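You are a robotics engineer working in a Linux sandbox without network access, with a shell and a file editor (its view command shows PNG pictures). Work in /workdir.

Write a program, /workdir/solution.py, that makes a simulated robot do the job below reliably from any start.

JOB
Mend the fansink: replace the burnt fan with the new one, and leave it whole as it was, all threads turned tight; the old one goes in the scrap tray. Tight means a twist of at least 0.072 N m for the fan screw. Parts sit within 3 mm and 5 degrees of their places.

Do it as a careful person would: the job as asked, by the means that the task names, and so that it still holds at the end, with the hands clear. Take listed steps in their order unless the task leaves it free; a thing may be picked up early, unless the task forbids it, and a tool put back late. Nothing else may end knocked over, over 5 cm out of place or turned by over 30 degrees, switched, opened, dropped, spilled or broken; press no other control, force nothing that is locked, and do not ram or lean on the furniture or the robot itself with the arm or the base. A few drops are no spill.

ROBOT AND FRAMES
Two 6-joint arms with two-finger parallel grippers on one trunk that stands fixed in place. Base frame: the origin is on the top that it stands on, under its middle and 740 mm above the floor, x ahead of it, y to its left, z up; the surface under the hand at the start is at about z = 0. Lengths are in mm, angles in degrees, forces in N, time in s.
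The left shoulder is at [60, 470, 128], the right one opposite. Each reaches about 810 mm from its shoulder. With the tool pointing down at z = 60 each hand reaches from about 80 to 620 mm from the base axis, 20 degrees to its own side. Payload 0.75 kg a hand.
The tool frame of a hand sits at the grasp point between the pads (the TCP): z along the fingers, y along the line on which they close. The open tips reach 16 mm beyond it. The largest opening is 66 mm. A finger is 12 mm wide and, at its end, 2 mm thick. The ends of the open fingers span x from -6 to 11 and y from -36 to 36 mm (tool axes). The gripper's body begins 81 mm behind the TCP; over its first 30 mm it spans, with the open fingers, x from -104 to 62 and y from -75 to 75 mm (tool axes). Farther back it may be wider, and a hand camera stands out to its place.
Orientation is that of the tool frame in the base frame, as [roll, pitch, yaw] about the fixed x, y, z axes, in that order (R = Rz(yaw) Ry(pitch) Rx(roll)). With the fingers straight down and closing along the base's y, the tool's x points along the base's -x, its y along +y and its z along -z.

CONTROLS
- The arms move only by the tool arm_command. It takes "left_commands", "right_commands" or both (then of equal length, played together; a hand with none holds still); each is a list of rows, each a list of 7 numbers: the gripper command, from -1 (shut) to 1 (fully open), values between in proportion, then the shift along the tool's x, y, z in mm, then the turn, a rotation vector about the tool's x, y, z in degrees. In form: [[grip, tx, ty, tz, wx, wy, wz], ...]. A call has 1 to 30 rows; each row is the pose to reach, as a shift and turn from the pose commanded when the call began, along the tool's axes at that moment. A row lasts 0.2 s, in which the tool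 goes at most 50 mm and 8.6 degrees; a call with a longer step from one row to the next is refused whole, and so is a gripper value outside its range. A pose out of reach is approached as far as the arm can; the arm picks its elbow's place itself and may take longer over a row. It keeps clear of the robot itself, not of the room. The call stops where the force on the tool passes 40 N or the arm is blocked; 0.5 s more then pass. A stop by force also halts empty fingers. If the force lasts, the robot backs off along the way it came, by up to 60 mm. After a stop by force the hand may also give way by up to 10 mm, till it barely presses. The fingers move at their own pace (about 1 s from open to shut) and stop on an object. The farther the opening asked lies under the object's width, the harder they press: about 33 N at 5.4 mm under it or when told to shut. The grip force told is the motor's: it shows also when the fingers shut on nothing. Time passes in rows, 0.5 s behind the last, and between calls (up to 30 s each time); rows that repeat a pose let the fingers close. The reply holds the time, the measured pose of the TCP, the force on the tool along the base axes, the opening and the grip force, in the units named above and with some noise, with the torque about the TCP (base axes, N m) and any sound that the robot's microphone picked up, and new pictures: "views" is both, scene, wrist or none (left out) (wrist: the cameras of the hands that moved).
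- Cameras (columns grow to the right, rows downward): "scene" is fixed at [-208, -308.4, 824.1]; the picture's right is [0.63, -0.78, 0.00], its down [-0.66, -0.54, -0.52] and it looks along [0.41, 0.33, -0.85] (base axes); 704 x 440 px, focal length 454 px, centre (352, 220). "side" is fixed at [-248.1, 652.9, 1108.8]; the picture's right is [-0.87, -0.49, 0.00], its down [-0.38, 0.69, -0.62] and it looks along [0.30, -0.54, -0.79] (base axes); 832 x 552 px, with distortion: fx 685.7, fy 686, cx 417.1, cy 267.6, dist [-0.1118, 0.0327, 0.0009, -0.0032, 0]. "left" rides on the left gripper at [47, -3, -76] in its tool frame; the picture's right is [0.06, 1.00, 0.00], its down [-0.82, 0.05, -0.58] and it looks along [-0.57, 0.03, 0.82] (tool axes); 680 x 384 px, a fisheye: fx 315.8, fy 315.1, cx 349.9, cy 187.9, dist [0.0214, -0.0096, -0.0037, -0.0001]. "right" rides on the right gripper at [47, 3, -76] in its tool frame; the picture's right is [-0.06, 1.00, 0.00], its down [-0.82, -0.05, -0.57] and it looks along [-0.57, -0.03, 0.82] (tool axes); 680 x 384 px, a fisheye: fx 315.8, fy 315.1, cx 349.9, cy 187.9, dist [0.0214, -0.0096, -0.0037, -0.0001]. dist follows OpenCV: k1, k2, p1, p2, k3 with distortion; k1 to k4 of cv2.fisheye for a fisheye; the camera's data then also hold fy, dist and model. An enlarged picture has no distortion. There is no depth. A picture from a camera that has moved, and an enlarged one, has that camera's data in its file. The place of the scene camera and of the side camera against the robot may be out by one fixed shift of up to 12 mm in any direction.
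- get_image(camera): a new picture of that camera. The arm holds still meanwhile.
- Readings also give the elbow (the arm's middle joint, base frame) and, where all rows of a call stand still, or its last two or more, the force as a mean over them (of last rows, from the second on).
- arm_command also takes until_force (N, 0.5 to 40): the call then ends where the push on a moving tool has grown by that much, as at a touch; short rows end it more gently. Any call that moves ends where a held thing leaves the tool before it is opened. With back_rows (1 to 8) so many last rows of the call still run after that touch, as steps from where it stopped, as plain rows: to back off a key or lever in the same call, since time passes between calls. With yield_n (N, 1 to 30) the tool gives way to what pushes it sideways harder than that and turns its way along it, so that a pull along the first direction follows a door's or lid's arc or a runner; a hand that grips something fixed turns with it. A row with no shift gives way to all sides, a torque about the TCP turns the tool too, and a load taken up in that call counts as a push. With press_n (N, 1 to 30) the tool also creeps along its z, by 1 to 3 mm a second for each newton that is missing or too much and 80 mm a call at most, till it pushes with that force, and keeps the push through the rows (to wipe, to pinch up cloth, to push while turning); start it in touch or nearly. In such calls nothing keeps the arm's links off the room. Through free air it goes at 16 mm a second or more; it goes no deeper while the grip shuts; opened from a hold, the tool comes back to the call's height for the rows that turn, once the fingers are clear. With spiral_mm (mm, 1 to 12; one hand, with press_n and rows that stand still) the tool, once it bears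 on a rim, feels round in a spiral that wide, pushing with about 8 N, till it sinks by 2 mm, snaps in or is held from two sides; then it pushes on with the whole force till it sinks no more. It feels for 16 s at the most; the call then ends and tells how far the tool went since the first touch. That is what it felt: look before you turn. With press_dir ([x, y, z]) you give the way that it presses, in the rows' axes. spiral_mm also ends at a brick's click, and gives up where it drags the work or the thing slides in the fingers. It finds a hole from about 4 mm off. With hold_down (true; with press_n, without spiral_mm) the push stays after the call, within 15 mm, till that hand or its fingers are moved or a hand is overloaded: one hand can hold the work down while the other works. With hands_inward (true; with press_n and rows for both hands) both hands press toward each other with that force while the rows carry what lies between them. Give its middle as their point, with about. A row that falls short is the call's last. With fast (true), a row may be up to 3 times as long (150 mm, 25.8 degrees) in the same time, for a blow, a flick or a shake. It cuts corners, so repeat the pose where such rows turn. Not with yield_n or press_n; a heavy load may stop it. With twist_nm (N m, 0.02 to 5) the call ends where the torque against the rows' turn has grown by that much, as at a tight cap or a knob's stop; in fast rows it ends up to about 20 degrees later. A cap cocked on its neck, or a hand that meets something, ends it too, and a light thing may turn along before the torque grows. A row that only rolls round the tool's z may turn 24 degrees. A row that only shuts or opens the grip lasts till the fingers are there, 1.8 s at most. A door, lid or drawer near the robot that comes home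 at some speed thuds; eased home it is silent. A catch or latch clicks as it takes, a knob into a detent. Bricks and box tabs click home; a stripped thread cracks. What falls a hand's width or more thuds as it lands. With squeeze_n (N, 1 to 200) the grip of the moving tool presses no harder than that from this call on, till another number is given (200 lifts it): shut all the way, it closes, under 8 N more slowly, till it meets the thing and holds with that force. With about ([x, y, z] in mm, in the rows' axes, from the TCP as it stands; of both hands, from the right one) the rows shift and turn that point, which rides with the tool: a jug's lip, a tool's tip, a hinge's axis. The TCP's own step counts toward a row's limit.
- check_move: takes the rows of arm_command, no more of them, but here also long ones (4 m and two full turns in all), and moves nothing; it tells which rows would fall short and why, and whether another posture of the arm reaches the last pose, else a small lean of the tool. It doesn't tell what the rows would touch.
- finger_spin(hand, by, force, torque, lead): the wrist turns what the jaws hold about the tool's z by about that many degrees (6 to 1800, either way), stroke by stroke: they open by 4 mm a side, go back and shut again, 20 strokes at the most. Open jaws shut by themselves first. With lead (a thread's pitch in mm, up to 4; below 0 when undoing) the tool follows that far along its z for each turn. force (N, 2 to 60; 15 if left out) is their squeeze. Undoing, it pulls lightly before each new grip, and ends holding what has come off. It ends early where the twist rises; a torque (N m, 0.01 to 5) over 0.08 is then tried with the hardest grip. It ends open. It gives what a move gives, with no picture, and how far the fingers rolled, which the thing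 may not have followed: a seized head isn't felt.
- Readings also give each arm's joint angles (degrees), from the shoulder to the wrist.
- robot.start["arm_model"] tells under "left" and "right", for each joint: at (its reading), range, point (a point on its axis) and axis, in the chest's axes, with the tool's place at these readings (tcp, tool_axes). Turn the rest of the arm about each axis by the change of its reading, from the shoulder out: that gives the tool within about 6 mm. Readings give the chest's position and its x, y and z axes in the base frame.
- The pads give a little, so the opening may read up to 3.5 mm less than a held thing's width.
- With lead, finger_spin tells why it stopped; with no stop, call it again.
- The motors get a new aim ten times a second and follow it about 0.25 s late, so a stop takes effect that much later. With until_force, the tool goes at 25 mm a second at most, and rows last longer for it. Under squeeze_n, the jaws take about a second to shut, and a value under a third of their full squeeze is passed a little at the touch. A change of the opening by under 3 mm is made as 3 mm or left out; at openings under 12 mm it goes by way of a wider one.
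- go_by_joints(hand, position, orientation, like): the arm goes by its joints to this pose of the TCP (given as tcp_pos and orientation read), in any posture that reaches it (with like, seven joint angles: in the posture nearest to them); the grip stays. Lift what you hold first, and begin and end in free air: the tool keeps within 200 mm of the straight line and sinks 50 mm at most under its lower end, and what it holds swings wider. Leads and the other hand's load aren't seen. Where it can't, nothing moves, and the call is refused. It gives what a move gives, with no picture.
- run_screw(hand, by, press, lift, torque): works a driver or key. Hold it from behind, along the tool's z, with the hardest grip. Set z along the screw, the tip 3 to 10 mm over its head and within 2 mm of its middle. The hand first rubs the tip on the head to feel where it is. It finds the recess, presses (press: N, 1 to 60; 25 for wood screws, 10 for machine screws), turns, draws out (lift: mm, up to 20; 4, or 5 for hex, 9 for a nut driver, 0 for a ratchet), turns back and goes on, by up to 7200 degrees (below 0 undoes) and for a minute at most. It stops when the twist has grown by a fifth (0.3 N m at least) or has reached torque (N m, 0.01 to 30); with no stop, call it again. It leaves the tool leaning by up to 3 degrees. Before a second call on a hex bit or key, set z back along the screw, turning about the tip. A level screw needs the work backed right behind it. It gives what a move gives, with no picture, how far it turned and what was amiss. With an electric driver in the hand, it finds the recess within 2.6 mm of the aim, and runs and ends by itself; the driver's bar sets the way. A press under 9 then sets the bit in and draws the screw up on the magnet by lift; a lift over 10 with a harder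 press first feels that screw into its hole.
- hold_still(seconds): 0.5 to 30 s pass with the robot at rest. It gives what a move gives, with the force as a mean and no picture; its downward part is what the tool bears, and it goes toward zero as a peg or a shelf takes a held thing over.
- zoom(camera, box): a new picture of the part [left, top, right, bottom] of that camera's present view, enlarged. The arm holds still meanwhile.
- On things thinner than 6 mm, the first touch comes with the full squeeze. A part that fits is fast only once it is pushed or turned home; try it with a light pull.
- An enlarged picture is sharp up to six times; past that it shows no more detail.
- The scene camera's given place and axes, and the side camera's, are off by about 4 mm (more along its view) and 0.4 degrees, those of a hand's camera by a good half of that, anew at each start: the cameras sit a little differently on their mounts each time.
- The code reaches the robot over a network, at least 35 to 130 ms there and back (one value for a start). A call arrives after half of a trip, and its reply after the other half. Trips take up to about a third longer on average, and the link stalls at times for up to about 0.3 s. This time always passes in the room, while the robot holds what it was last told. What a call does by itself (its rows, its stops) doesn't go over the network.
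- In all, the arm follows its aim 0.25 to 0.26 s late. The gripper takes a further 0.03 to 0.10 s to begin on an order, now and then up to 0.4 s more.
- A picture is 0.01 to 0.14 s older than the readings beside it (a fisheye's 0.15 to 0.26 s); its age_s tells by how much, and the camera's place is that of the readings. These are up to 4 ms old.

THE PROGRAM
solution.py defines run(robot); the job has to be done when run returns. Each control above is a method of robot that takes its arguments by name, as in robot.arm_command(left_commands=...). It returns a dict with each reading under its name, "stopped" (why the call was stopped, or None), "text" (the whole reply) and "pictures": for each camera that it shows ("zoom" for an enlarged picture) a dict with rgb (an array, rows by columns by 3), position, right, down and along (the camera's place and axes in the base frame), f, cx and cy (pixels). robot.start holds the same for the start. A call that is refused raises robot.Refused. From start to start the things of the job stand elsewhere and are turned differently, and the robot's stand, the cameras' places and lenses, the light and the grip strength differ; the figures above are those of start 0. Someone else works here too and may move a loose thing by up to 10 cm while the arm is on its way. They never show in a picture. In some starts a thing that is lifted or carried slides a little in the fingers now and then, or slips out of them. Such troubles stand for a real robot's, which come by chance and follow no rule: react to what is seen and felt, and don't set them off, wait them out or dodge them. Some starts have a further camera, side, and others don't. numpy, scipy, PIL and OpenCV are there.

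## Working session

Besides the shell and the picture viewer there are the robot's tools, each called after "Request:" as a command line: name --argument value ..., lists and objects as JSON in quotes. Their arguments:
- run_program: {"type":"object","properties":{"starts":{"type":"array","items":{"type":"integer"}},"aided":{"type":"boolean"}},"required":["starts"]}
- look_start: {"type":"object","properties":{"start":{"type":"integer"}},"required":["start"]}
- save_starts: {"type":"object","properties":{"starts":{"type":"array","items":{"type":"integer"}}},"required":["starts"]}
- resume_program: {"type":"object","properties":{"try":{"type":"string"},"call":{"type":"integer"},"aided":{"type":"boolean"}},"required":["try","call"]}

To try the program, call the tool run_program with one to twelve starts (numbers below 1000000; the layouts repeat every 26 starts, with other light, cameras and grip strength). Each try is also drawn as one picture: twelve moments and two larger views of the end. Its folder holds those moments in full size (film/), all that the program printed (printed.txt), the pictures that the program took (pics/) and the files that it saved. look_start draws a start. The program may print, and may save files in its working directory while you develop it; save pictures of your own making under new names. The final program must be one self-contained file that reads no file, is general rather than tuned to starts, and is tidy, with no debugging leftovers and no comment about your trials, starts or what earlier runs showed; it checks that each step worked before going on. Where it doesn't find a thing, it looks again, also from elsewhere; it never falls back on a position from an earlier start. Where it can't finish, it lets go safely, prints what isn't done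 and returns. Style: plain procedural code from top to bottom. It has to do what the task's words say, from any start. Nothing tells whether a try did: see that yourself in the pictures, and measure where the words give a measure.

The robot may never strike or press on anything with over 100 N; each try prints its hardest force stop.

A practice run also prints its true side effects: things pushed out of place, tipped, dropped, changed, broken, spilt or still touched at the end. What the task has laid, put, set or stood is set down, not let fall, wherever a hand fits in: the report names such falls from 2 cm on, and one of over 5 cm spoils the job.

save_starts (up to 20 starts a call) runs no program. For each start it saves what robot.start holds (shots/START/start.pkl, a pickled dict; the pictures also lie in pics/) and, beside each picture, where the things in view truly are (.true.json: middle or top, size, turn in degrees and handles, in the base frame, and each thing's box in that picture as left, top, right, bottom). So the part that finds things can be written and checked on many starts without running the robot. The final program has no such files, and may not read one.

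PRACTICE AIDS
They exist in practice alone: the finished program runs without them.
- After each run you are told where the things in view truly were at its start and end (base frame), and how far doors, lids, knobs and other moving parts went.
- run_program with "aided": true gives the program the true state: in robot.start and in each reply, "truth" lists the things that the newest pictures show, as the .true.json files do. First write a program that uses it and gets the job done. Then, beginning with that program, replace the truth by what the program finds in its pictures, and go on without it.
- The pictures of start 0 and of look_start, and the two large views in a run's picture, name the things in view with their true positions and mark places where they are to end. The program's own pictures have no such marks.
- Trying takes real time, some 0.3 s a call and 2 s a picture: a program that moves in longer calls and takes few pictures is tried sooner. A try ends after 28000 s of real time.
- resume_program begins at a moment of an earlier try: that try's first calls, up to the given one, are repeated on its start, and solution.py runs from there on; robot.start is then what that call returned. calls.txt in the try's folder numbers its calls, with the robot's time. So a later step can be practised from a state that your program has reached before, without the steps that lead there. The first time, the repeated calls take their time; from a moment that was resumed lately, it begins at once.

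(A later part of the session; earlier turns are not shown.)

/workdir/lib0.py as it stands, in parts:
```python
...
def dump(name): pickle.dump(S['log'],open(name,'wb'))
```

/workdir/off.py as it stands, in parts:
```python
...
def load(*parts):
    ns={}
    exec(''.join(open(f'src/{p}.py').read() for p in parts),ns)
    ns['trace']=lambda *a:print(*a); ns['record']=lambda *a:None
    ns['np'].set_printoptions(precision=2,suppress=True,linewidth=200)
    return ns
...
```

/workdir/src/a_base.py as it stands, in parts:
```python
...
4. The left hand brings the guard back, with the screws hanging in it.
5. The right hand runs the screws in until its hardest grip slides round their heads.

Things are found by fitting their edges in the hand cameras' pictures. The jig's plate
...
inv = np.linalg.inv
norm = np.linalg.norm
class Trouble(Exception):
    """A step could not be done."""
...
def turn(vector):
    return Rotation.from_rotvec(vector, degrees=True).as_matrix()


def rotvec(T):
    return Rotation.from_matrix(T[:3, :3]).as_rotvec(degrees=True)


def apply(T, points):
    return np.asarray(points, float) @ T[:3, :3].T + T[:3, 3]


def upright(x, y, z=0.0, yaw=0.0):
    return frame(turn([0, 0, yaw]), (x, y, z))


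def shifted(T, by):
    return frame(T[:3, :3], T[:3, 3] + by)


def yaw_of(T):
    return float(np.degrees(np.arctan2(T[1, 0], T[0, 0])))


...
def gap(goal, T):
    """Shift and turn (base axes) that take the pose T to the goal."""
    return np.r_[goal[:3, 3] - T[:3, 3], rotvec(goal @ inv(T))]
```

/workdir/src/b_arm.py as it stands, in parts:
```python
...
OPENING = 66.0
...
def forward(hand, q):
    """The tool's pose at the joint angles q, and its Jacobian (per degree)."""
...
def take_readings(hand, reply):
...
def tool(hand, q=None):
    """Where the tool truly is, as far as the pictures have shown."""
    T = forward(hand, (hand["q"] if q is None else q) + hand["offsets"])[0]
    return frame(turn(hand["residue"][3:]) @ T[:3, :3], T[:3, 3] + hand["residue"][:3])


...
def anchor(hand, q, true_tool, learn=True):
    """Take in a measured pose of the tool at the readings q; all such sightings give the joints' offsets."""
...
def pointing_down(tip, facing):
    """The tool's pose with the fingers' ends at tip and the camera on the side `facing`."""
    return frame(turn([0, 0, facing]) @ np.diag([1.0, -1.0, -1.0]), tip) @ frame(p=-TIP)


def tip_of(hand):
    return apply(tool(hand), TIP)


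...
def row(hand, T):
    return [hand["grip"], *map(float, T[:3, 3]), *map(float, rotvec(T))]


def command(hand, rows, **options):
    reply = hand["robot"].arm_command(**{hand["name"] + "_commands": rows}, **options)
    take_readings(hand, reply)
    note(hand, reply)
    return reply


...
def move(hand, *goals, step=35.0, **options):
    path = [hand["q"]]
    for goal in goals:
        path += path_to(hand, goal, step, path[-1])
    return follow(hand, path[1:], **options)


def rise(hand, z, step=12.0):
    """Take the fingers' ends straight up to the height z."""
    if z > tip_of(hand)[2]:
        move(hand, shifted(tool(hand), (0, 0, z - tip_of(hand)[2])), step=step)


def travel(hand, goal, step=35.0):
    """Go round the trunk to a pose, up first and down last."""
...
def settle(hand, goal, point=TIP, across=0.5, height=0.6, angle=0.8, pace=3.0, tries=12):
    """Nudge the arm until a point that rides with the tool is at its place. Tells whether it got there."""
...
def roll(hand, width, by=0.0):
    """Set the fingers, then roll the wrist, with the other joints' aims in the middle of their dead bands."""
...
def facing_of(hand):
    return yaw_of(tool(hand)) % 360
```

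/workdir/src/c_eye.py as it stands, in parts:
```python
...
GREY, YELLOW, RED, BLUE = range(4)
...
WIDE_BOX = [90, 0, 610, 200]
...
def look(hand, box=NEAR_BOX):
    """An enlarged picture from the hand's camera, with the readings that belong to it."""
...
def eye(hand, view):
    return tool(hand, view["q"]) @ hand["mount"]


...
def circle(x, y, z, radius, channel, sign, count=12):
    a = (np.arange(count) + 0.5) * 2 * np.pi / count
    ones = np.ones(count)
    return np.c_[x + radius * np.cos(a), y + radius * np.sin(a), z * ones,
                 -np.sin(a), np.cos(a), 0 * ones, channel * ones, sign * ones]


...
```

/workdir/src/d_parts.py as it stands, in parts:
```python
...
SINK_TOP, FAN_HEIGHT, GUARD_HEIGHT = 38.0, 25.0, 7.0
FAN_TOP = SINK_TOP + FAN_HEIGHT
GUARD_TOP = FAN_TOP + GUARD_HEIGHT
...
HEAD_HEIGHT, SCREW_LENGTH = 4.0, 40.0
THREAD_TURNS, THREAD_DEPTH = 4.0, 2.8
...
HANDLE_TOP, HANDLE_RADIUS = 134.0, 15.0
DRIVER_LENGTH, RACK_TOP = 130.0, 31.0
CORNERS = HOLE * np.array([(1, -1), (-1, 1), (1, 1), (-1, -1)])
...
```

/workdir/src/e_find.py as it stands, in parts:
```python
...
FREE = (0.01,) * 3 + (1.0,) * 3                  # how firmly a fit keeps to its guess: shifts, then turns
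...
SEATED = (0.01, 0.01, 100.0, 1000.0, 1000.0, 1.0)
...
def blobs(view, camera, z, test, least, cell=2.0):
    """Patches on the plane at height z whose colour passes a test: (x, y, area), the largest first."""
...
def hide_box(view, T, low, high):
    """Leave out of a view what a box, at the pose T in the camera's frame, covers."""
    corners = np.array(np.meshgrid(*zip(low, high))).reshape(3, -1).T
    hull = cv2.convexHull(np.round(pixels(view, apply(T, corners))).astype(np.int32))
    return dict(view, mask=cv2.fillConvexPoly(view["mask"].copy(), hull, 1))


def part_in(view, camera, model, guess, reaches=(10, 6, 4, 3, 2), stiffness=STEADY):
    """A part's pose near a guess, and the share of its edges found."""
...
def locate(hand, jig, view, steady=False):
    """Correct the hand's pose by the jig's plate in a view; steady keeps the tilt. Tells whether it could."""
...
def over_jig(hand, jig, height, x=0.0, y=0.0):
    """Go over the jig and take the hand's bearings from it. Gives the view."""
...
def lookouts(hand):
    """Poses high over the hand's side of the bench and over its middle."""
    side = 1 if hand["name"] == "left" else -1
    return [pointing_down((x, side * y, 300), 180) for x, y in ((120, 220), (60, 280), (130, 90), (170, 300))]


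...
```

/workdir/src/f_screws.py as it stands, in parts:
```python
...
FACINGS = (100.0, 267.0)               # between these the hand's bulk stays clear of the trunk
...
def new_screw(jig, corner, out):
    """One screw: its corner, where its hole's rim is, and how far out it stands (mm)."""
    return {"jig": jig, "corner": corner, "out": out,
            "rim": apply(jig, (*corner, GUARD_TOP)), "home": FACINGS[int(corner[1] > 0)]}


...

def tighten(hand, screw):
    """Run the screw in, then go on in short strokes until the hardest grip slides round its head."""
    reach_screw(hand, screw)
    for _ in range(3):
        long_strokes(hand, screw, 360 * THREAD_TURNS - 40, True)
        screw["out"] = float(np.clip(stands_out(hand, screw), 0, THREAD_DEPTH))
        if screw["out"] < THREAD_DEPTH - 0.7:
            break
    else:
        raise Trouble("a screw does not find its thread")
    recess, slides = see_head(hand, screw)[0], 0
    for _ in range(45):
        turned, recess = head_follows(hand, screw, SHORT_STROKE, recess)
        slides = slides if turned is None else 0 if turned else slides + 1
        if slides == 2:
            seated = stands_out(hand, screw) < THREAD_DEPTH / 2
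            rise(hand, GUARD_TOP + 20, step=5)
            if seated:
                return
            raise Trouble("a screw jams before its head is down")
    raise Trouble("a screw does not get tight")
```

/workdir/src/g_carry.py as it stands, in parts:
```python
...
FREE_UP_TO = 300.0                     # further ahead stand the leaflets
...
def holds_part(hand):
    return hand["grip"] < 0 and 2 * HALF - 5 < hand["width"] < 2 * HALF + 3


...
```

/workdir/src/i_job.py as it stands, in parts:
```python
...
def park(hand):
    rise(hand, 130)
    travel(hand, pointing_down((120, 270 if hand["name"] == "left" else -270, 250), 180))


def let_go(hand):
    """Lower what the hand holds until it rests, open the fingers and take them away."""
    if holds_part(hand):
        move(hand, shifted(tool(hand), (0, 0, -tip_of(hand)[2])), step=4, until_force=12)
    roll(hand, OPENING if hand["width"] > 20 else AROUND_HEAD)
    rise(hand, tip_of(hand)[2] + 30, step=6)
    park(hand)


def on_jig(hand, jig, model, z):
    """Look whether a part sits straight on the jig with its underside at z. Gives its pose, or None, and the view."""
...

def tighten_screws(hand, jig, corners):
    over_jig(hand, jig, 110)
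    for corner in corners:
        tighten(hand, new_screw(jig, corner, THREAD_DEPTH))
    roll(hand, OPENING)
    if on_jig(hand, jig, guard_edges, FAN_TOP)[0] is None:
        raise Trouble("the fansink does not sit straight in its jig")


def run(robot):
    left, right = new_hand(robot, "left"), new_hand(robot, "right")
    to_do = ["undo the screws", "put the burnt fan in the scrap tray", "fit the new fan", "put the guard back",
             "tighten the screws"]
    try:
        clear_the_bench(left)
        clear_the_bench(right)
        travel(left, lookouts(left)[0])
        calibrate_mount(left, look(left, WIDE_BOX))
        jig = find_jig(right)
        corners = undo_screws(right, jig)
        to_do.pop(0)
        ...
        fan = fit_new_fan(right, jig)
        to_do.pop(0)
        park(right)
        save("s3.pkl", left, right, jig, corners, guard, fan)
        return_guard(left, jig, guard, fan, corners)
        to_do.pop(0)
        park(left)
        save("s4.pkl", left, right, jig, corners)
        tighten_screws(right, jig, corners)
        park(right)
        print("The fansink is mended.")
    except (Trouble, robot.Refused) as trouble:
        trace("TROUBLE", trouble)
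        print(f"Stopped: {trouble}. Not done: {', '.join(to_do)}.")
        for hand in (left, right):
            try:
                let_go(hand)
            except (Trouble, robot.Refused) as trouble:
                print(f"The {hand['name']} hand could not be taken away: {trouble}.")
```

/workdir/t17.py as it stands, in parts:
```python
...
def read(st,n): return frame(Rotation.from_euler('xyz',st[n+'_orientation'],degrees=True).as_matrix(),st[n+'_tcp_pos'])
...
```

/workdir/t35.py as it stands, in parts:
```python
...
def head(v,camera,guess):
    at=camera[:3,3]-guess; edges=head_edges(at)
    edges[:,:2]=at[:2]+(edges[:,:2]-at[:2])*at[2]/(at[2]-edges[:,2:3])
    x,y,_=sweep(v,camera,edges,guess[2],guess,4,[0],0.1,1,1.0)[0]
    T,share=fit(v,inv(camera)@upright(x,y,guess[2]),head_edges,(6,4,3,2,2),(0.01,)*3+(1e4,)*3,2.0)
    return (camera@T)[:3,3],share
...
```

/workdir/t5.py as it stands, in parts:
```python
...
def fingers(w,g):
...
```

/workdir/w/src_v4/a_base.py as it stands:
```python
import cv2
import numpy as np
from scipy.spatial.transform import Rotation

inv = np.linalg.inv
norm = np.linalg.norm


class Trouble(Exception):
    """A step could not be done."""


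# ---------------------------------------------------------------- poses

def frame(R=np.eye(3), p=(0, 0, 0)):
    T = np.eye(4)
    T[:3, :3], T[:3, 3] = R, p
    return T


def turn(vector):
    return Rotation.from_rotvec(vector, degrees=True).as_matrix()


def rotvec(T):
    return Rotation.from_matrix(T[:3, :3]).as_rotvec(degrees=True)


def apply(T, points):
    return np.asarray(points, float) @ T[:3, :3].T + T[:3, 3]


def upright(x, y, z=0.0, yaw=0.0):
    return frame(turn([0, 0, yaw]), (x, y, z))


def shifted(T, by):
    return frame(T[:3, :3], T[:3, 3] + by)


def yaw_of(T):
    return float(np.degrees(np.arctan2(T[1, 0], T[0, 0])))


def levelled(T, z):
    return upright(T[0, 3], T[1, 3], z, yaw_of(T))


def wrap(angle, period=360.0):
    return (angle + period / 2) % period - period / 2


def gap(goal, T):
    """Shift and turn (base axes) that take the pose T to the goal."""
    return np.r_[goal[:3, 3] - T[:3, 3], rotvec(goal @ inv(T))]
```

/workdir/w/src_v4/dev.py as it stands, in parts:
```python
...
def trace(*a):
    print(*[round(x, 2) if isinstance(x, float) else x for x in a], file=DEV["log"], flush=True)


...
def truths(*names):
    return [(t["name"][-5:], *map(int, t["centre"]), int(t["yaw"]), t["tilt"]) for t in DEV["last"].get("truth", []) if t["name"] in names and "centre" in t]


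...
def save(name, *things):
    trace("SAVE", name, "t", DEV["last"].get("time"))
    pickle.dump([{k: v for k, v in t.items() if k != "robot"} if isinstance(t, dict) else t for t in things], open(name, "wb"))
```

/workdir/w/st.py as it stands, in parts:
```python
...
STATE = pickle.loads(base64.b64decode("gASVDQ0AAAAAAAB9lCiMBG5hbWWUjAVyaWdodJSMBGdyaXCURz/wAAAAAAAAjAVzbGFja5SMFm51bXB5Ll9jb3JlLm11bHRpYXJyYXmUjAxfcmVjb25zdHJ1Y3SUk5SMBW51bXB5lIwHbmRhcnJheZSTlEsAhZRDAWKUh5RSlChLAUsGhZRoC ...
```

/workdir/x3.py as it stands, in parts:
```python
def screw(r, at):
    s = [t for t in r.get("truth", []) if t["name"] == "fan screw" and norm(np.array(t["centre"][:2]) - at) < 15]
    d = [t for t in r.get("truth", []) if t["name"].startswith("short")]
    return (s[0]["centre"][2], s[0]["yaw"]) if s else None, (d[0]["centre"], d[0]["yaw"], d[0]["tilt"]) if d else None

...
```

```bash
cd /workdir && cat > src/h_driver.py <<'E'


# ---------------------------------------------------------------- the screwdriver

TWIST = 0.18                           # N m: well over what counts as tight, well under what the thread bears
GRIP_AT = 77.0                         # the fingers' ends over the driver's tip
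DRIVER_FACING = 210.0                  # with this facing the fingers close on two flats
CARRY_AT = GRIP_AT + 115


def caps_in(hand, view):
    return [blob[:2] for blob in blobs(view, eye(hand, view), HANDLE_TOP - 4, is_red, 300) if blob[2] < 1500]


def find_driver(hand):
    """The pose of the screwdriver that stands in its rack."""
    for pose in lookouts(hand):
        travel(hand, pose)
        for cap in caps_in(hand, look(hand, WIDE_BOX)):
            if norm(cap - pose[:2, 3]) > 250 or cap[0] > FREE_UP_TO - 100:
                continue
            travel(hand, pointing_down((*cap, HANDLE_TOP + 35), DRIVER_FACING))
            view = look(hand)
            fits = [part_in(view, eye(hand, view), driver_edges, upright(x, y, HANDLE_TOP - DRIVER_LENGTH, yaw),
                            (16, 10, 6, 4, 3, 2), FREE) for x, y in caps_in(hand, view) for yaw in (0, -20, 20)]
            standing, share = max(fits, key=lambda f: f[1], default=(None, 0))
            trace("driver", share, None if standing is None else (standing[:3, 3], rotvec(standing)))
            if share > 0.7:
                return standing
    raise Trouble("the screwdriver was not found")


def see_standing(hand, standing):
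    view = look(hand)
    standing, share = part_in(view, eye(hand, view), driver_edges, standing, (20, 14, 9, 6, 4, 3, 2), FREE)
    trace("standing", share, standing[:3, 3], rotvec(standing))
    if share < 0.55 or standing[2, 2] < np.cos(np.radians(5)):
        raise Trouble("the screwdriver does not stand in its rack")
    return standing


def see_driver(hand, driver):
    """Measure how the driver sits in the fingers. Gives the view with the driver left out."""
    view = look(hand)
    if not 24 < hand["width"] < 31:
        raise Trouble("the screwdriver slipped out of the fingers")
    for _ in range(3):
        pose, share = part_in(view, hand["mount"], driver_edges, driver["pose"], (28, 20, 14, 9, 6, 4, 3, 2), FREE)
        trace("held driver", share, pose[:3, 3], pose[:3, 2], yaw_of(pose))
        driver["pose"], T = pose, inv(hand["mount"]) @ pose
        if share > 0.5:
            return hide_box(hide_box(view, T, (-16, -17, 58), (16, 17, DRIVER_LENGTH)), T, (-3, -3, 0), (3, 3, 58))
    raise Trouble("the screwdriver cannot be made out in the fingers")


def bit_of(hand, driver):
    return apply(tool(hand), driver["pose"][:3, 3])


def driver_at(driver, bit, facing):
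    """The tool's pose that stands the held driver upright with its tip at a point."""
    return upright(*bit, facing - yaw_of(inv(driver["pose"]))) @ inv(driver["pose"])


def steer_bit(hand, driver, bit, facing, **limits):
    return settle(hand, driver_at(driver, bit, facing), driver["pose"][:3, 3], **limits)


def take_driver(hand):
    """Draw the screwdriver out of its rack. Gives its pose in the tool frame and what leads back to its hole."""
    roll(hand, OPENING)
    standing = find_driver(hand)
    for height in (DRIVER_LENGTH + 10, GRIP_AT + 8):
        move(hand, standing @ pointing_down((0, 0, height), DRIVER_FACING), step=10)
        standing = see_standing(hand, standing)
    settle(hand, standing @ pointing_down((0, 0, GRIP_AT), DRIVER_FACING), across=0.5, height=1.0, angle=0.5)
    roll(hand, 0)
    driver = {"pose": inv(tool(hand)) @ standing}
    see_driver(hand, driver)
    driver["hole"] = apply(tool(hand) @ driver["pose"], (0, 0, HOLE_DEPTH))
    driver["taken"] = hand["q"], tool(hand)
    steer_bit(hand, driver, driver["hole"] + [0, 0, 6], facing_of(hand), across=1.0, height=2.5, pace=4.0, tries=5)
    rise(hand, CARRY_AT)
    return driver


def put_driver_back(hand, driver):
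    """Stand the screwdriver in its hole, turned as it was."""
    rise(hand, CARRY_AT)
    see_driver(hand, driver)
    anchor(hand, *driver["taken"], learn=False)
    hole, facing = driver["hole"], yaw_of(driver["taken"][1])
    beside = turn([0, 0, facing]) @ [-6, 0, 14]
    for _ in range(5):
        travel(hand, driver_at(driver, hole + beside, facing), step=20)
        view = see_driver(hand, driver)
        seen, share = part_in(view, eye(hand, view), hole_edges, upright(*hole), (10, 6, 4, 2), SEATED)
        trace("hole", share, seen[:3, 3] - hole)
        if share > 0.6:
            hole = seen[:3, 3]
        steer_bit(hand, driver, hole + [0, 0, 3], facing, across=0.6, height=1.2)
        before = driver["pose"]
        see_driver(hand, driver)
        if norm(gap(before, driver["pose"])) > 1.5:
            continue
        steer_bit(hand, driver, hole - [0, 0, 8], facing, across=0.8, height=1.5, pace=2.5, tries=4)
        see_driver(hand, driver)
        trace("in hole", bit_of(hand, driver) - hole, hand["force"])
        if bit_of(hand, driver)[2] < hole[2] - 5:
            steer_bit(hand, driver, hole - [0, 0, HOLE_DEPTH], facing, across=1.0, height=1.5, pace=4.0, tries=4)
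            trace("down hole", bit_of(hand, driver) - hole, hand["force"])
            standing = tool(hand) @ driver["pose"]
            roll(hand, OPENING)
            rise(hand, HANDLE_TOP + 15, step=8)
            see_standing(hand, standing)
            return
    raise Trouble("the screwdriver does not go back into its rack")


def aim_at_screw(hand, driver, jig, corner, facing):
    """Bring the driver's tip just over a screw. Gives the top of its head, or None."""
    top = apply(jig, (*corner, GUARD_TOP + HEAD_HEIGHT))
    travel(hand, driver_at(driver, top + [0, 0, 16], facing), step=20)
    for attempt in range(6):
        view = see_driver(hand, driver)
        if norm(driver["pose"][:2, 3]) > 4.5:          # too far off the axis on which the wrist rolls
            return None
        if not locate(hand, jig, view, steady=attempt > 0):
            continue
        place = jig @ upright(0, 0, FAN_TOP)
        guard, share = part_in(view, eye(hand, view), guard_edges, place, (8, 5, 3, 2, 2), SEATED)
        top = apply(guard, (*corner, GUARD_HEIGHT + HEAD_HEIGHT))
        miss = top + [0, 0, 4] - bit_of(hand, driver)
        trace("aim", share, miss)
        if share > 0.45 and norm(miss[:2]) < 1.0 and abs(miss[2]) < 2:
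            return top
        steer_bit(hand, driver, top + [0, 0, 4], facing, across=0.5, height=1.0)
    return None


def bear_and_turn(hand):
    """Press straight down with shoulder and elbow, and roll clockwise. Tells whether the twist was reached."""
    T, J = forward(hand, hand["q"] + hand["slack"])
    lever = J[2] * [0, 1, 1, 0, 0, 0]
    aim = hand["q"] + hand["slack"] - 8.0 * lever / (lever @ lever)
    command(hand, [row(hand, inv(T) @ forward(hand, aim)[0])] * 3)
    steps = np.arange(3.5, np.clip(facing_of(hand) - FACINGS[0], 4, 106), 3.5)
    stopped = command(hand, [row(hand, upright(0, 0, 0, by)) for by in steps], twist_nm=TWIST)["stopped"]
    hand["slack"] = np.zeros(6) if stopped else (aim - hand["q"]) * [1, 1, 1, 1, 1, 0]
    return "torque" in (stopped or "")


def drive_tight(hand, driver, jig, corner):
    """Tighten a screw until, with the bit in its recess, the twist is reached twice. Tells whether it was."""
    facing = 265 if corner[1] > 0 else 235
    for _ in range(4):
        top = aim_at_screw(hand, driver, jig, corner, facing)
        if top is None:
            return False
        steer_bit(hand, driver, top - [0, 0, 0.5], facing, across=0.6, height=1.0, pace=2.0, tries=5)
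        tight = bear_and_turn(hand)
        first = facing_of(hand)
        tight = tight and bear_and_turn(hand) and first - facing_of(hand) < 15
        see_driver(hand, driver)
        off = bit_of(hand, driver) - top
        trace("driven", tight, first, facing_of(hand), off, truths("fan screw"))
        steer_bit(hand, driver, top + [0, 0, 6], facing_of(hand), across=1.5, height=2.5, angle=2.0, tries=3)
        rise(hand, tip_of(hand)[2] + 12, step=6)
        if tight and norm(off[:2]) < 2.5 and -6 < off[2] < -2:
            return True
    return False
E
python3 - <<'E'
def sub(p,old,new):
    s=open(p).read(); assert s.count(old)==1,(p,old,s.count(old)); open(p,'w').write(s.replace(old,new))
sub('src/d_parts.py','DRIVER_LENGTH, RACK_TOP = 130.0, 31.0','DRIVER_LENGTH, HOLE_DEPTH = 130.0, 27.0')
open('src/d_parts.py','a').write('''

def hole_edges(at):
    """The screwdriver's hole in the top of its rack."""
    return circle(0, 0, 0, 3.25, GREY, -1, 40)
''')
sub('src/f_screws.py','''def tighten(hand, screw):
    """Run the screw in, then go on in short strokes until the hardest grip slides round its head."""''','''def run_in(hand, screw):
    """Run the screw in, then go on in short strokes until the fingers slide round its head."""''')
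sub('src/f_screws.py','raise Trouble("a screw does not get tight")','raise Trouble("a screw does not come to its seat")')
sub('src/i_job.py','''def tighten_screws(hand, jig, corners):
    over_jig(hand, jig, 110)
    for corner in corners:
        tighten(hand, new_screw(jig, corner, THREAD_DEPTH))
    roll(hand, OPENING)
    if on_jig(hand, jig, guard_edges, FAN_TOP)[0] is None:
        raise Trouble("the fansink does not sit straight in its jig")
''','''def run_screws_in(hand, jig, corners):
    over_jig(hand, jig, 110)
    for corner in corners:
        run_in(hand, new_screw(jig, corner, THREAD_DEPTH))


def tighten_screws(hand, jig, corners):
    """Tighten the screws with the driver, which is put back and taken anew if it will not work."""
    loose = list(corners)
    for _ in range(4):
        driver = take_driver(hand)
        while loose and drive_tight(hand, driver, jig, loose[0]):
            loose.pop(0)
        put_driver_back(hand, driver)
        if not loose:
            return
    raise Trouble("a screw does not get tight")
''')
sub('src/i_job.py','''        tighten_screws(right, jig, corners)
        park(right)
''','''        run_screws_in(right, jig, corners)
        to_do.pop(0)
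        save("s5.pkl", left, right, jig, corners)
        tighten_screws(right, jig, corners)
        if on_jig(right, jig, guard_edges, FAN_TOP)[0] is None:
            raise Trouble("the fansink does not sit straight in its jig")
        park(right)
''')
sub('src/i_job.py','''             "tighten the screws"]''','''             "run the screws in", "tighten the screws and put the screwdriver back"]''')
sub('src/i_job.py','''    if holds_part(hand):
        move(hand, shifted(tool(hand), (0, 0, -tip_of(hand)[2])), step=4, until_force=12)''','''    if hand["grip"] < 0 and hand["width"] > 20:
        move(hand, shifted(tool(hand), (0, 0, -tip_of(hand)[2])), step=4, until_force=12)''')
sub('src/a_base.py','''5. The right hand runs the screws in until its hardest grip slides round their heads.
''','''5. The right hand runs the screws in with its fingers.
6. The right hand tightens them with the screwdriver, and stands that in its rack again.
''')
import pickle
l,r,jig,c=pickle.load(open('/workdir/runs/037_start51/s4.pkl','rb'))
pickle.dump((r,jig),open('/workdir/w/hand.pkl','wb'))
E
cat > x17.py <<'E'

def run(robot):
    hand, jig = STATE
    hand["robot"] = robot
    take_readings(hand, robot.start)
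    hand["slack"], hand["grip"] = np.zeros(6), 1.0
    over_jig(hand, jig, 106)
    tighten_screws(hand, jig, CORNERS[:2])
    print(on_jig(hand, jig, guard_edges, FAN_TOP)[0] is not None)
    park(hand)
E
cat > drv.sh <<'E'
#!/bin/bash
python3 -c "
import pickle
l,r,jig,c=pickle.load(open('/workdir/runs/$1/s4.pkl','rb'))
pickle.dump((r,jig),open('/workdir/w/hand.pkl','wb'))"
python3 emb.py w/hand.pkl > w/st.py; ./mk.sh "w/st.py ${2:-x17.py}"; tail -1 runs/$1/calls.txt
E
chmod +x drv.sh; ./drv.sh 037_start51
```

```text
undefined {'base64'} unused ['run', 'run']
527 658.5 s arm_command
```

Request:
resume_program --try "037_start51" --call 527 --aided true

```text
start 51: the program ran to its end; ended at 1000 s after 327 calls; force stops 0; side effects: none; picture: runs/050_start51/film.png
truly, at the start (base frame, mm): server heat sink middle [110.0, 0.0, 39.0], turned -90.0 degrees; new fan middle [161.0, -246.0, 13.0], turned 130.0 degrees; finger guard middle [110.0, 0.0, 66.0], turned -90.0 degrees; fan screw middle [86.0, 24.0, 54.0], turned -90.0 degrees; fan screw middle [134.0, -25.0, 54.0], turned -90.0 degrees; burnt fan middle [110.0, 0.0, 51.0], turned -90.0 degrees; scrap tray top [129.0, 219.0, 4.0], turned -84.0 degrees; cold plate leaflet middle [336.0, -210.0, 133.0], turned 90.0 degrees; fansink leaflet middle [365.0, 296.0, 133.0], turned -96.0 degrees; dust cap middle [535.0, 171.0, 10.0], turned 90.0 degrees; dust cap middle [535.0, 229.0, 10.0], turned 90.0 degrees; scrap tray middle [129.0, 219.0, 18.0], turned -84.0 degrees; copper base plate middle [580.0, -160.0, 9.0], turned 90.0 degrees; hose fitting middle [615.0, 176.0, 23.0], turned 90.0 degrees; hex driver middle [602.0, 340.0, 69.0], turned 90.0 degrees; manifold block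 middle [580.0, -305.0, 8.0], turned 90.0 degrees
truly, at the end (base frame, mm): server heat sink middle [110.0, 0.0, 39.0], turned -90.0 degrees; new fan middle [110.0, 0.0, 50.0], turned -90.0 degrees; finger guard middle [109.0, 0.0, 66.0], turned -90.0 degrees; fan screw middle [85.0, 24.0, 54.0], turned 105.0 degrees; fan screw middle [134.0, -25.0, 54.0], turned 99.0 degrees; burnt fan middle [129.0, 220.0, 17.0], turned -89.0 degrees; scrap tray top [129.0, 219.0, 4.0], turned -84.0 degrees; short cross screwdriver middle [-10.0, -231.0, 69.0], turned -89.0 degrees; scrap tray middle [129.0, 219.0, 18.0], turned -84.0 degrees; cold plate leaflet middle [336.0, -210.0, 133.0], turned 90.0 degrees; fansink leaflet middle [365.0, 296.0, 133.0], turned -96.0 degrees
True
```

```bash
cd /workdir && grep -E "^(held|aim|driver|standing|driven|hole|in hole|down hole)" runs/050*/log.txt | cut -c1-190
```

```text
driver 0.92 (array([ -13.95, -237.13,    3.92]), array([ 1.16, -0.21, -0.24]))
standing 0.95 [ -14.16 -236.63    3.94] [ 1.25 -0.14 -0.38]
standing 0.79 [ -14.35 -236.74    4.33] [ 1.26 -0.1  -0.58]
held driver 0.75 [-0.13 -0.15 93.23] [ 0.  0. -1.] -149.98
held driver 0.67 [-0.08 -0.18 93.31] [ 0.  0. -1.] -149.94
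aim 0.79 [ 3.67 -1.38 -6.36]
held driver 0.69 [-0.06 -0.2  93.3 ] [ 0.  0. -1.] -149.91
aim 0.81 [-0.14 -0.38  0.79]
held driver 0.73 [-0.4   0.05 93.06] [ 0.01 -0.   -1.  ] -149.93
driven False 130.12 130.12 [ 0.43 -0.72 -2.47] [('screw', 86, 25, 54, 126, 0), ('screw', 134, -25, 54, 120, 0)]
held driver 0.7 [-0.37  0.09 93.05] [ 0.01 -0.   -1.  ] -150.01
aim 0.77 [ -2.     0.68 -14.21]
held driver 0.7 [-0.29 -0.04 93.26] [ 0. -0. -1.] -149.93
aim 0.8 [-0.14  0.42  0.48]
held driver 0.72 [-0.59  0.82 92.99] [ 0.01 -0.01 -1.  ] -150.03
driven False 131.64 131.54 [ 0.29 -0.59 -3.61] [('screw', 86, 25, 54, 126, 0), ('screw', 134, -25, 54, 108, 0)]
held driver 0.66 [-0.34  0.86 93.19] [ 0.   -0.01 -1.  ] -150.11
aim 0.79 [ -1.38  -0.14 -13.91]
held driver 0.66 [-0.31  0.76 93.2 ] [ 0.   -0.01 -1.  ] -150.07
aim 0.83 [-0.32  0.09  0.77]
held driver 0.72 [-0.24  0.86 93.05] [ 0.   -0.01 -1.  ] -150.01
driven False 130.43 130.43 [ 0.32 -1.26 -2.83] [('screw', 85, 24, 54, 127, 0), ('screw', 134, -25, 54, 107, 0)]
held driver 0.68 [-0.15  0.81 93.25] [ 0.   -0.01 -1.  ] -150.11
aim 0.81 [ -1.49   0.66 -12.49]
held driver 0.66 [-0.2   0.79 93.15] [ 0.   -0.01 -1.  ] -150.06
aim 0.84 [-0.01  0.66  0.33]
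held driver 0.71 [-0.15  0.72 93.2 ] [ 0.   -0.01 -1.  ] -150.03
driven False 130.42 130.42 [ 0.2  -0.51 -2.7 ] [('screw', 86, 24, 54, 127, 0), ('screw', 134, -25, 54, 107, 0)]
held driver 0.71 [-0.17  0.7  93.13] [ 0.   -0.01 -1.  ] -150.03
held driver 0.71 [-0.21  0.68 93.17] [ 0.   -0.01 -1.  ] -150.04
hole 1.0 [-0.65  0.68 -0.  ]
held driver 0.74 [-0.17  0.69 93.21] [ 0.   -0.01 -1.  ] -150.05
held driver 0.75 [-0.31 -0.09 96.98] [ 0.  0. -1.] -150.01
in hole [  0.35  -0.51 -12.32] [-0.12  0.39  4.24]
down hole [  0.07   0.01 -26.08] [0.  1.  4.9]
standing 0.94 [ -14.61 -236.38    3.77] [ 0.54  1.86 -0.37]
driver 0.92 (array([ -14.68, -236.3 ,    3.81]), array([ 0.59,  1.81, -0.23]))
standing 0.97 [ -14.96 -236.36    3.83] [ 0.57  1.92 -0.37]
standing 0.79 [ -14.92 -236.94    4.1 ] [ 0.52  1.97 -0.45]
held driver 0.75 [-1.01  0.08 92.46] [ 0. -0. -1.] -149.49
held driver 0.75 [-0.87 -0.   92.56] [ 0. -0. -1.] -149.5
aim 0.83 [-1.08 -0.19 -7.35]
held driver 0.76 [-0.91  0.04 92.45] [ 0. -0. -1.] -149.51
aim 0.82 [0.87 0.15 0.77]
held driver 0.73 [-1.55  0.07 92.35] [ 0.01 -0.   -1.  ] -149.7
driven True 218.39 214.8 [ 0.62 -0.06 -3.69] [('screw', 86, 25, 54, 126, 0), ('screw', 134, -25, 54, 99, 0)]
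held driver 0.75 [-1.55  0.01 92.41] [ 0.01 -0.   -1.  ] -149.72
aim 0.65 [ -0.77  -1.36 -14.31]
held driver 0.7 [-1.51  0.02 92.54] [ 0.01 -0.   -1.  ] -149.79
aim 0.61 [-0.2   0.39 -1.49]
held driver 0.73 [-2.07  0.5  92.38] [ 0.02 -0.01 -1.  ] -149.78
driven False 160.75 160.55 [ 0.15 -1.   -2.21] [('screw', 85, 24, 54, 115, 0), ('screw', 134, -25, 54, 99, 0)]
held driver 0.7 [-0.99  0.01 94.42] [ 0. -0. -1.] -149.78
aim 0.62 [ -2.05   0.24 -14.88]
held driver 0.54 [-1.69  0.15 90.22] [ 0.03 -0.   -1.  ] -149.91
aim 0.62 [ 0.36 -0.48 -5.23]
held driver 0.62 [-2.16  0.16 87.34] [ 0.05  0.   -1.  ] -149.92
aim 0.72 [-0.25 -0.79 -2.91]
held driver 0.6 [-2.82  0.06 87.44] [ 0.06  0.   -1.  ] -149.86
aim 0.76 [-0.36 -0.75 -0.9 ]
held driver 0.59 [-6.14 -0.17 92.91] [ 0.07  0.   -1.  ] -150.11
driven True 225.01 221.72 [ 0.58 -0.21 -3.6 ] [('screw', 85, 24, 54, 105, 0), ('screw', 134, -25, 54, 99, 0)]
held driver 0.61 [-6.22 -0.1  92.92] [ 0.07  0.   -1.  ] -150.27
held driver 0.7 [-6.16 -0.16 92.91] [ 0.07  0.   -1.  ] -150.29
hole 1.0 [-0.85 -0.32 -0.  ]
held driver 0.71 [-6.15 -0.17 92.91] [ 0.07  0.   -1.  ] -150.28
held driver 0.73 [-6.17 -0.17 92.9 ] [ 0.07  0.   -1.  ] -150.26
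in hole [ 0.08  0.09 -7.87] [0.16 2.22 2.97]
down hole [  0.3    0.17 -26.43] [0.3 0.3 3.9]
standing 0.95 [ -14.57 -236.76    3.85] [-1.12 -0.08  0.35]
```

```bash
cd /workdir; ls; wc -l src/*.py; cat src/h_driver.py
```

```text
ba0.py
ba1.py
crop.py
drop.sh
drv.sh
e1.py
e2.py
e3.py
emb.py
fin.py
kin0.py
lf.sh
lg.py
lib0.py
mk.sh
mont.py
off.py
pics
runs
shots
solution.py
src
start0
sv.py
t1.py
t10.py
t11.py
t12.py
t13.py
t14.py
t15.py
t16.py
t17.py
t18.py
t19.py
t2.py
t20.py
t21.py
t22.py
t23.py
t24.py
t25.py
t26.py
t27.py
t28.py
t29.py
t3.py
t30.py
t31.py
t32.py
t33.py
t34.py
t35.py
t36.py
t37.py
t38.py
t39.py
t4.py
t40.py
t41.py
t42.py
t43.py
t44.py
t45.py
t5.py
t6.py
t60.py
t61.py
t62.py
t63.py
t64.py
t65.py
t66.py
t67.py
t68.py
t69.py
t7.py
t70.py
t71.py
t72.py
t8.py
t80.py
t81.py
t82.py
t83.py
t9.py
tab.py
vis0.py
w
x0.py
x1.py
x10.py
x11.py
x12.py
x13.py
x14.py
x15.py
x16.py
x17.py
x2.py
x3.py
x4.py
x5.py
x6.py
x7.py
x8.py
x9.py
   69 src/a_base.py
  238 src/b_arm.py
  215 src/c_eye.py
  121 src/d_parts.py
   33 src/dev.py
  225 src/e_find.py
  166 src/f_screws.py
  237 src/g_carry.py
  171 src/h_driver.py
  208 src/i_job.py
 1683 total


# ---------------------------------------------------------------- the screwdriver

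TWIST = 0.18                           # N m: well over what counts as tight, well under what the thread bears
GRIP_AT = 77.0                         # the fingers' ends over the driver's tip
DRIVER_FACING = 210.0                  # with this facing the fingers close on two flats
CARRY_AT = GRIP_AT + 115


def caps_in(hand, view):
    return [blob[:2] for blob in blobs(view, eye(hand, view), HANDLE_TOP - 4, is_red, 300) if blob[2] < 1500]


def find_driver(hand):
    """The pose of the screwdriver that stands in its rack."""
    for pose in lookouts(hand):
        travel(hand, pose)
        for cap in caps_in(hand, look(hand, WIDE_BOX)):
            if norm(cap - pose[:2, 3]) > 250 or cap[0] > FREE_UP_TO - 100:
                continue
            travel(hand, pointing_down((*cap, HANDLE_TOP + 35), DRIVER_FACING))
            view = look(hand)
            fits = [part_in(view, eye(hand, view), driver_edges, upright(x, y, HANDLE_TOP - DRIVER_LENGTH, yaw),
                            (16, 10, 6, 4, 3, 2), FREE) for x, y in caps_in(hand, view) for yaw in (0, -20, 20)]
            standing, share = max(fits, key=lambda f: f[1], default=(None, 0))
            trace("driver", share, None if standing is None else (standing[:3, 3], rotvec(standing)))
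            if share > 0.7:
                return standing
    raise Trouble("the screwdriver was not found")


def see_standing(hand, standing):
    view = look(hand)
    standing, share = part_in(view, eye(hand, view), driver_edges, standing, (20, 14, 9, 6, 4, 3, 2), FREE)
    trace("standing", share, standing[:3, 3], rotvec(standing))
    if share < 0.55 or standing[2, 2] < np.cos(np.radians(5)):
        raise Trouble("the screwdriver does not stand in its rack")
    return standing


def see_driver(hand, driver):
    """Measure how the driver sits in the fingers. Gives the view with the driver left out."""
    view = look(hand)
    if not 24 < hand["width"] < 31:
        raise Trouble("the screwdriver slipped out of the fingers")
    for _ in range(3):
        pose, share = part_in(view, hand["mount"], driver_edges, driver["pose"], (28, 20, 14, 9, 6, 4, 3, 2), FREE)
        trace("held driver", share, pose[:3, 3], pose[:3, 2], yaw_of(pose))
        driver["pose"], T = pose, inv(hand["mount"]) @ pose
        if share > 0.5:
            return hide_box(hide_box(view, T, (-16, -17, 58), (16, 17, DRIVER_LENGTH)), T, (-3, -3, 0), (3, 3, 58))
    raise Trouble("the screwdriver cannot be made out in the fingers")


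def bit_of(hand, driver):
    return apply(tool(hand), driver["pose"][:3, 3])


def driver_at(driver, bit, facing):
    """The tool's pose that stands the held driver upright with its tip at a point."""
    return upright(*bit, facing - yaw_of(inv(driver["pose"]))) @ inv(driver["pose"])


def steer_bit(hand, driver, bit, facing, **limits):
    return settle(hand, driver_at(driver, bit, facing), driver["pose"][:3, 3], **limits)


def take_driver(hand):
    """Draw the screwdriver out of its rack. Gives its pose in the tool frame and what leads back to its hole."""
    roll(hand, OPENING)
    standing = find_driver(hand)
    for height in (DRIVER_LENGTH + 10, GRIP_AT + 8):
        move(hand, standing @ pointing_down((0, 0, height), DRIVER_FACING), step=10)
        standing = see_standing(hand, standing)
    settle(hand, standing @ pointing_down((0, 0, GRIP_AT), DRIVER_FACING), across=0.5, height=1.0, angle=0.5)
    roll(hand, 0)
    driver = {"pose": inv(tool(hand)) @ standing}
    see_driver(hand, driver)
    driver["hole"] = apply(tool(hand) @ driver["pose"], (0, 0, HOLE_DEPTH))
    driver["taken"] = hand["q"], tool(hand)
    steer_bit(hand, driver, driver["hole"] + [0, 0, 6], facing_of(hand), across=1.0, height=2.5, pace=4.0, tries=5)
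    rise(hand, CARRY_AT)
    return driver


def put_driver_back(hand, driver):
    """Stand the screwdriver in its hole, turned as it was."""
    rise(hand, CARRY_AT)
    see_driver(hand, driver)
    anchor(hand, *driver["taken"], learn=False)
    hole, facing = driver["hole"], yaw_of(driver["taken"][1])
    beside = turn([0, 0, facing]) @ [-6, 0, 14]
    for _ in range(5):
        travel(hand, driver_at(driver, hole + beside, facing), step=20)
        view = see_driver(hand, driver)
        seen, share = part_in(view, eye(hand, view), hole_edges, upright(*hole), (10, 6, 4, 2), SEATED)
        trace("hole", share, seen[:3, 3] - hole)
        if share > 0.6:
            hole = seen[:3, 3]
        steer_bit(hand, driver, hole + [0, 0, 3], facing, across=0.6, height=1.2)
        before = driver["pose"]
        see_driver(hand, driver)
        if norm(gap(before, driver["pose"])) > 1.5:
            continue
        steer_bit(hand, driver, hole - [0, 0, 8], facing, across=0.8, height=1.5, pace=2.5, tries=4)
        see_driver(hand, driver)
        trace("in hole", bit_of(hand, driver) - hole, hand["force"])
        if bit_of(hand, driver)[2] < hole[2] - 5:
            steer_bit(hand, driver, hole - [0, 0, HOLE_DEPTH], facing, across=1.0, height=1.5, pace=4.0, tries=4)
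            trace("down hole", bit_of(hand, driver) - hole, hand["force"])
            standing = tool(hand) @ driver["pose"]
            roll(hand, OPENING)
            rise(hand, HANDLE_TOP + 15, step=8)
            see_standing(hand, standing)
            return
    raise Trouble("the screwdriver does not go back into its rack")


def aim_at_screw(hand, driver, jig, corner, facing):
    """Bring the driver's tip just over a screw. Gives the top of its head, or None."""
    top = apply(jig, (*corner, GUARD_TOP + HEAD_HEIGHT))
    travel(hand, driver_at(driver, top + [0, 0, 16], facing), step=20)
    for attempt in range(6):
        view = see_driver(hand, driver)
        if norm(driver["pose"][:2, 3]) > 4.5:          # too far off the axis on which the wrist rolls
            return None
        if not locate(hand, jig, view, steady=attempt > 0):
            continue
        place = jig @ upright(0, 0, FAN_TOP)
        guard, share = part_in(view, eye(hand, view), guard_edges, place, (8, 5, 3, 2, 2), SEATED)
        top = apply(guard, (*corner, GUARD_HEIGHT + HEAD_HEIGHT))
        miss = top + [0, 0, 4] - bit_of(hand, driver)
        trace("aim", share, miss)
        if share > 0.45 and norm(miss[:2]) < 1.0 and abs(miss[2]) < 2:
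            return top
        steer_bit(hand, driver, top + [0, 0, 4], facing, across=0.5, height=1.0)
    return None


def bear_and_turn(hand):
    """Press straight down with shoulder and elbow, and roll clockwise. Tells whether the twist was reached."""
    T, J = forward(hand, hand["q"] + hand["slack"])
    lever = J[2] * [0, 1, 1, 0, 0, 0]
    aim = hand["q"] + hand["slack"] - 8.0 * lever / (lever @ lever)
    command(hand, [row(hand, inv(T) @ forward(hand, aim)[0])] * 3)
    steps = np.arange(3.5, np.clip(facing_of(hand) - FACINGS[0], 4, 106), 3.5)
    stopped = command(hand, [row(hand, upright(0, 0, 0, by)) for by in steps], twist_nm=TWIST)["stopped"]
    hand["slack"] = np.zeros(6) if stopped else (aim - hand["q"]) * [1, 1, 1, 1, 1, 0]
    return "torque" in (stopped or "")


def drive_tight(hand, driver, jig, corner):
    """Tighten a screw until, with the bit in its recess, the twist is reached twice. Tells whether it was."""
    facing = 265 if corner[1] > 0 else 235
    for _ in range(4):
        top = aim_at_screw(hand, driver, jig, corner, facing)
        if top is None:
            return False
        steer_bit(hand, driver, top - [0, 0, 0.5], facing, across=0.6, height=1.0, pace=2.0, tries=5)
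        tight = bear_and_turn(hand)
        first = facing_of(hand)
        tight = tight and bear_and_turn(hand) and first - facing_of(hand) < 15
        see_driver(hand, driver)
        off = bit_of(hand, driver) - top
        trace("driven", tight, first, facing_of(hand), off, truths("fan screw"))
        steer_bit(hand, driver, top + [0, 0, 6], facing_of(hand), across=1.5, height=2.5, angle=2.0, tries=3)
        rise(hand, tip_of(hand)[2] + 12, step=6)
        if tight and norm(off[:2]) < 2.5 and -6 < off[2] < -2:
            return True
    return False
```

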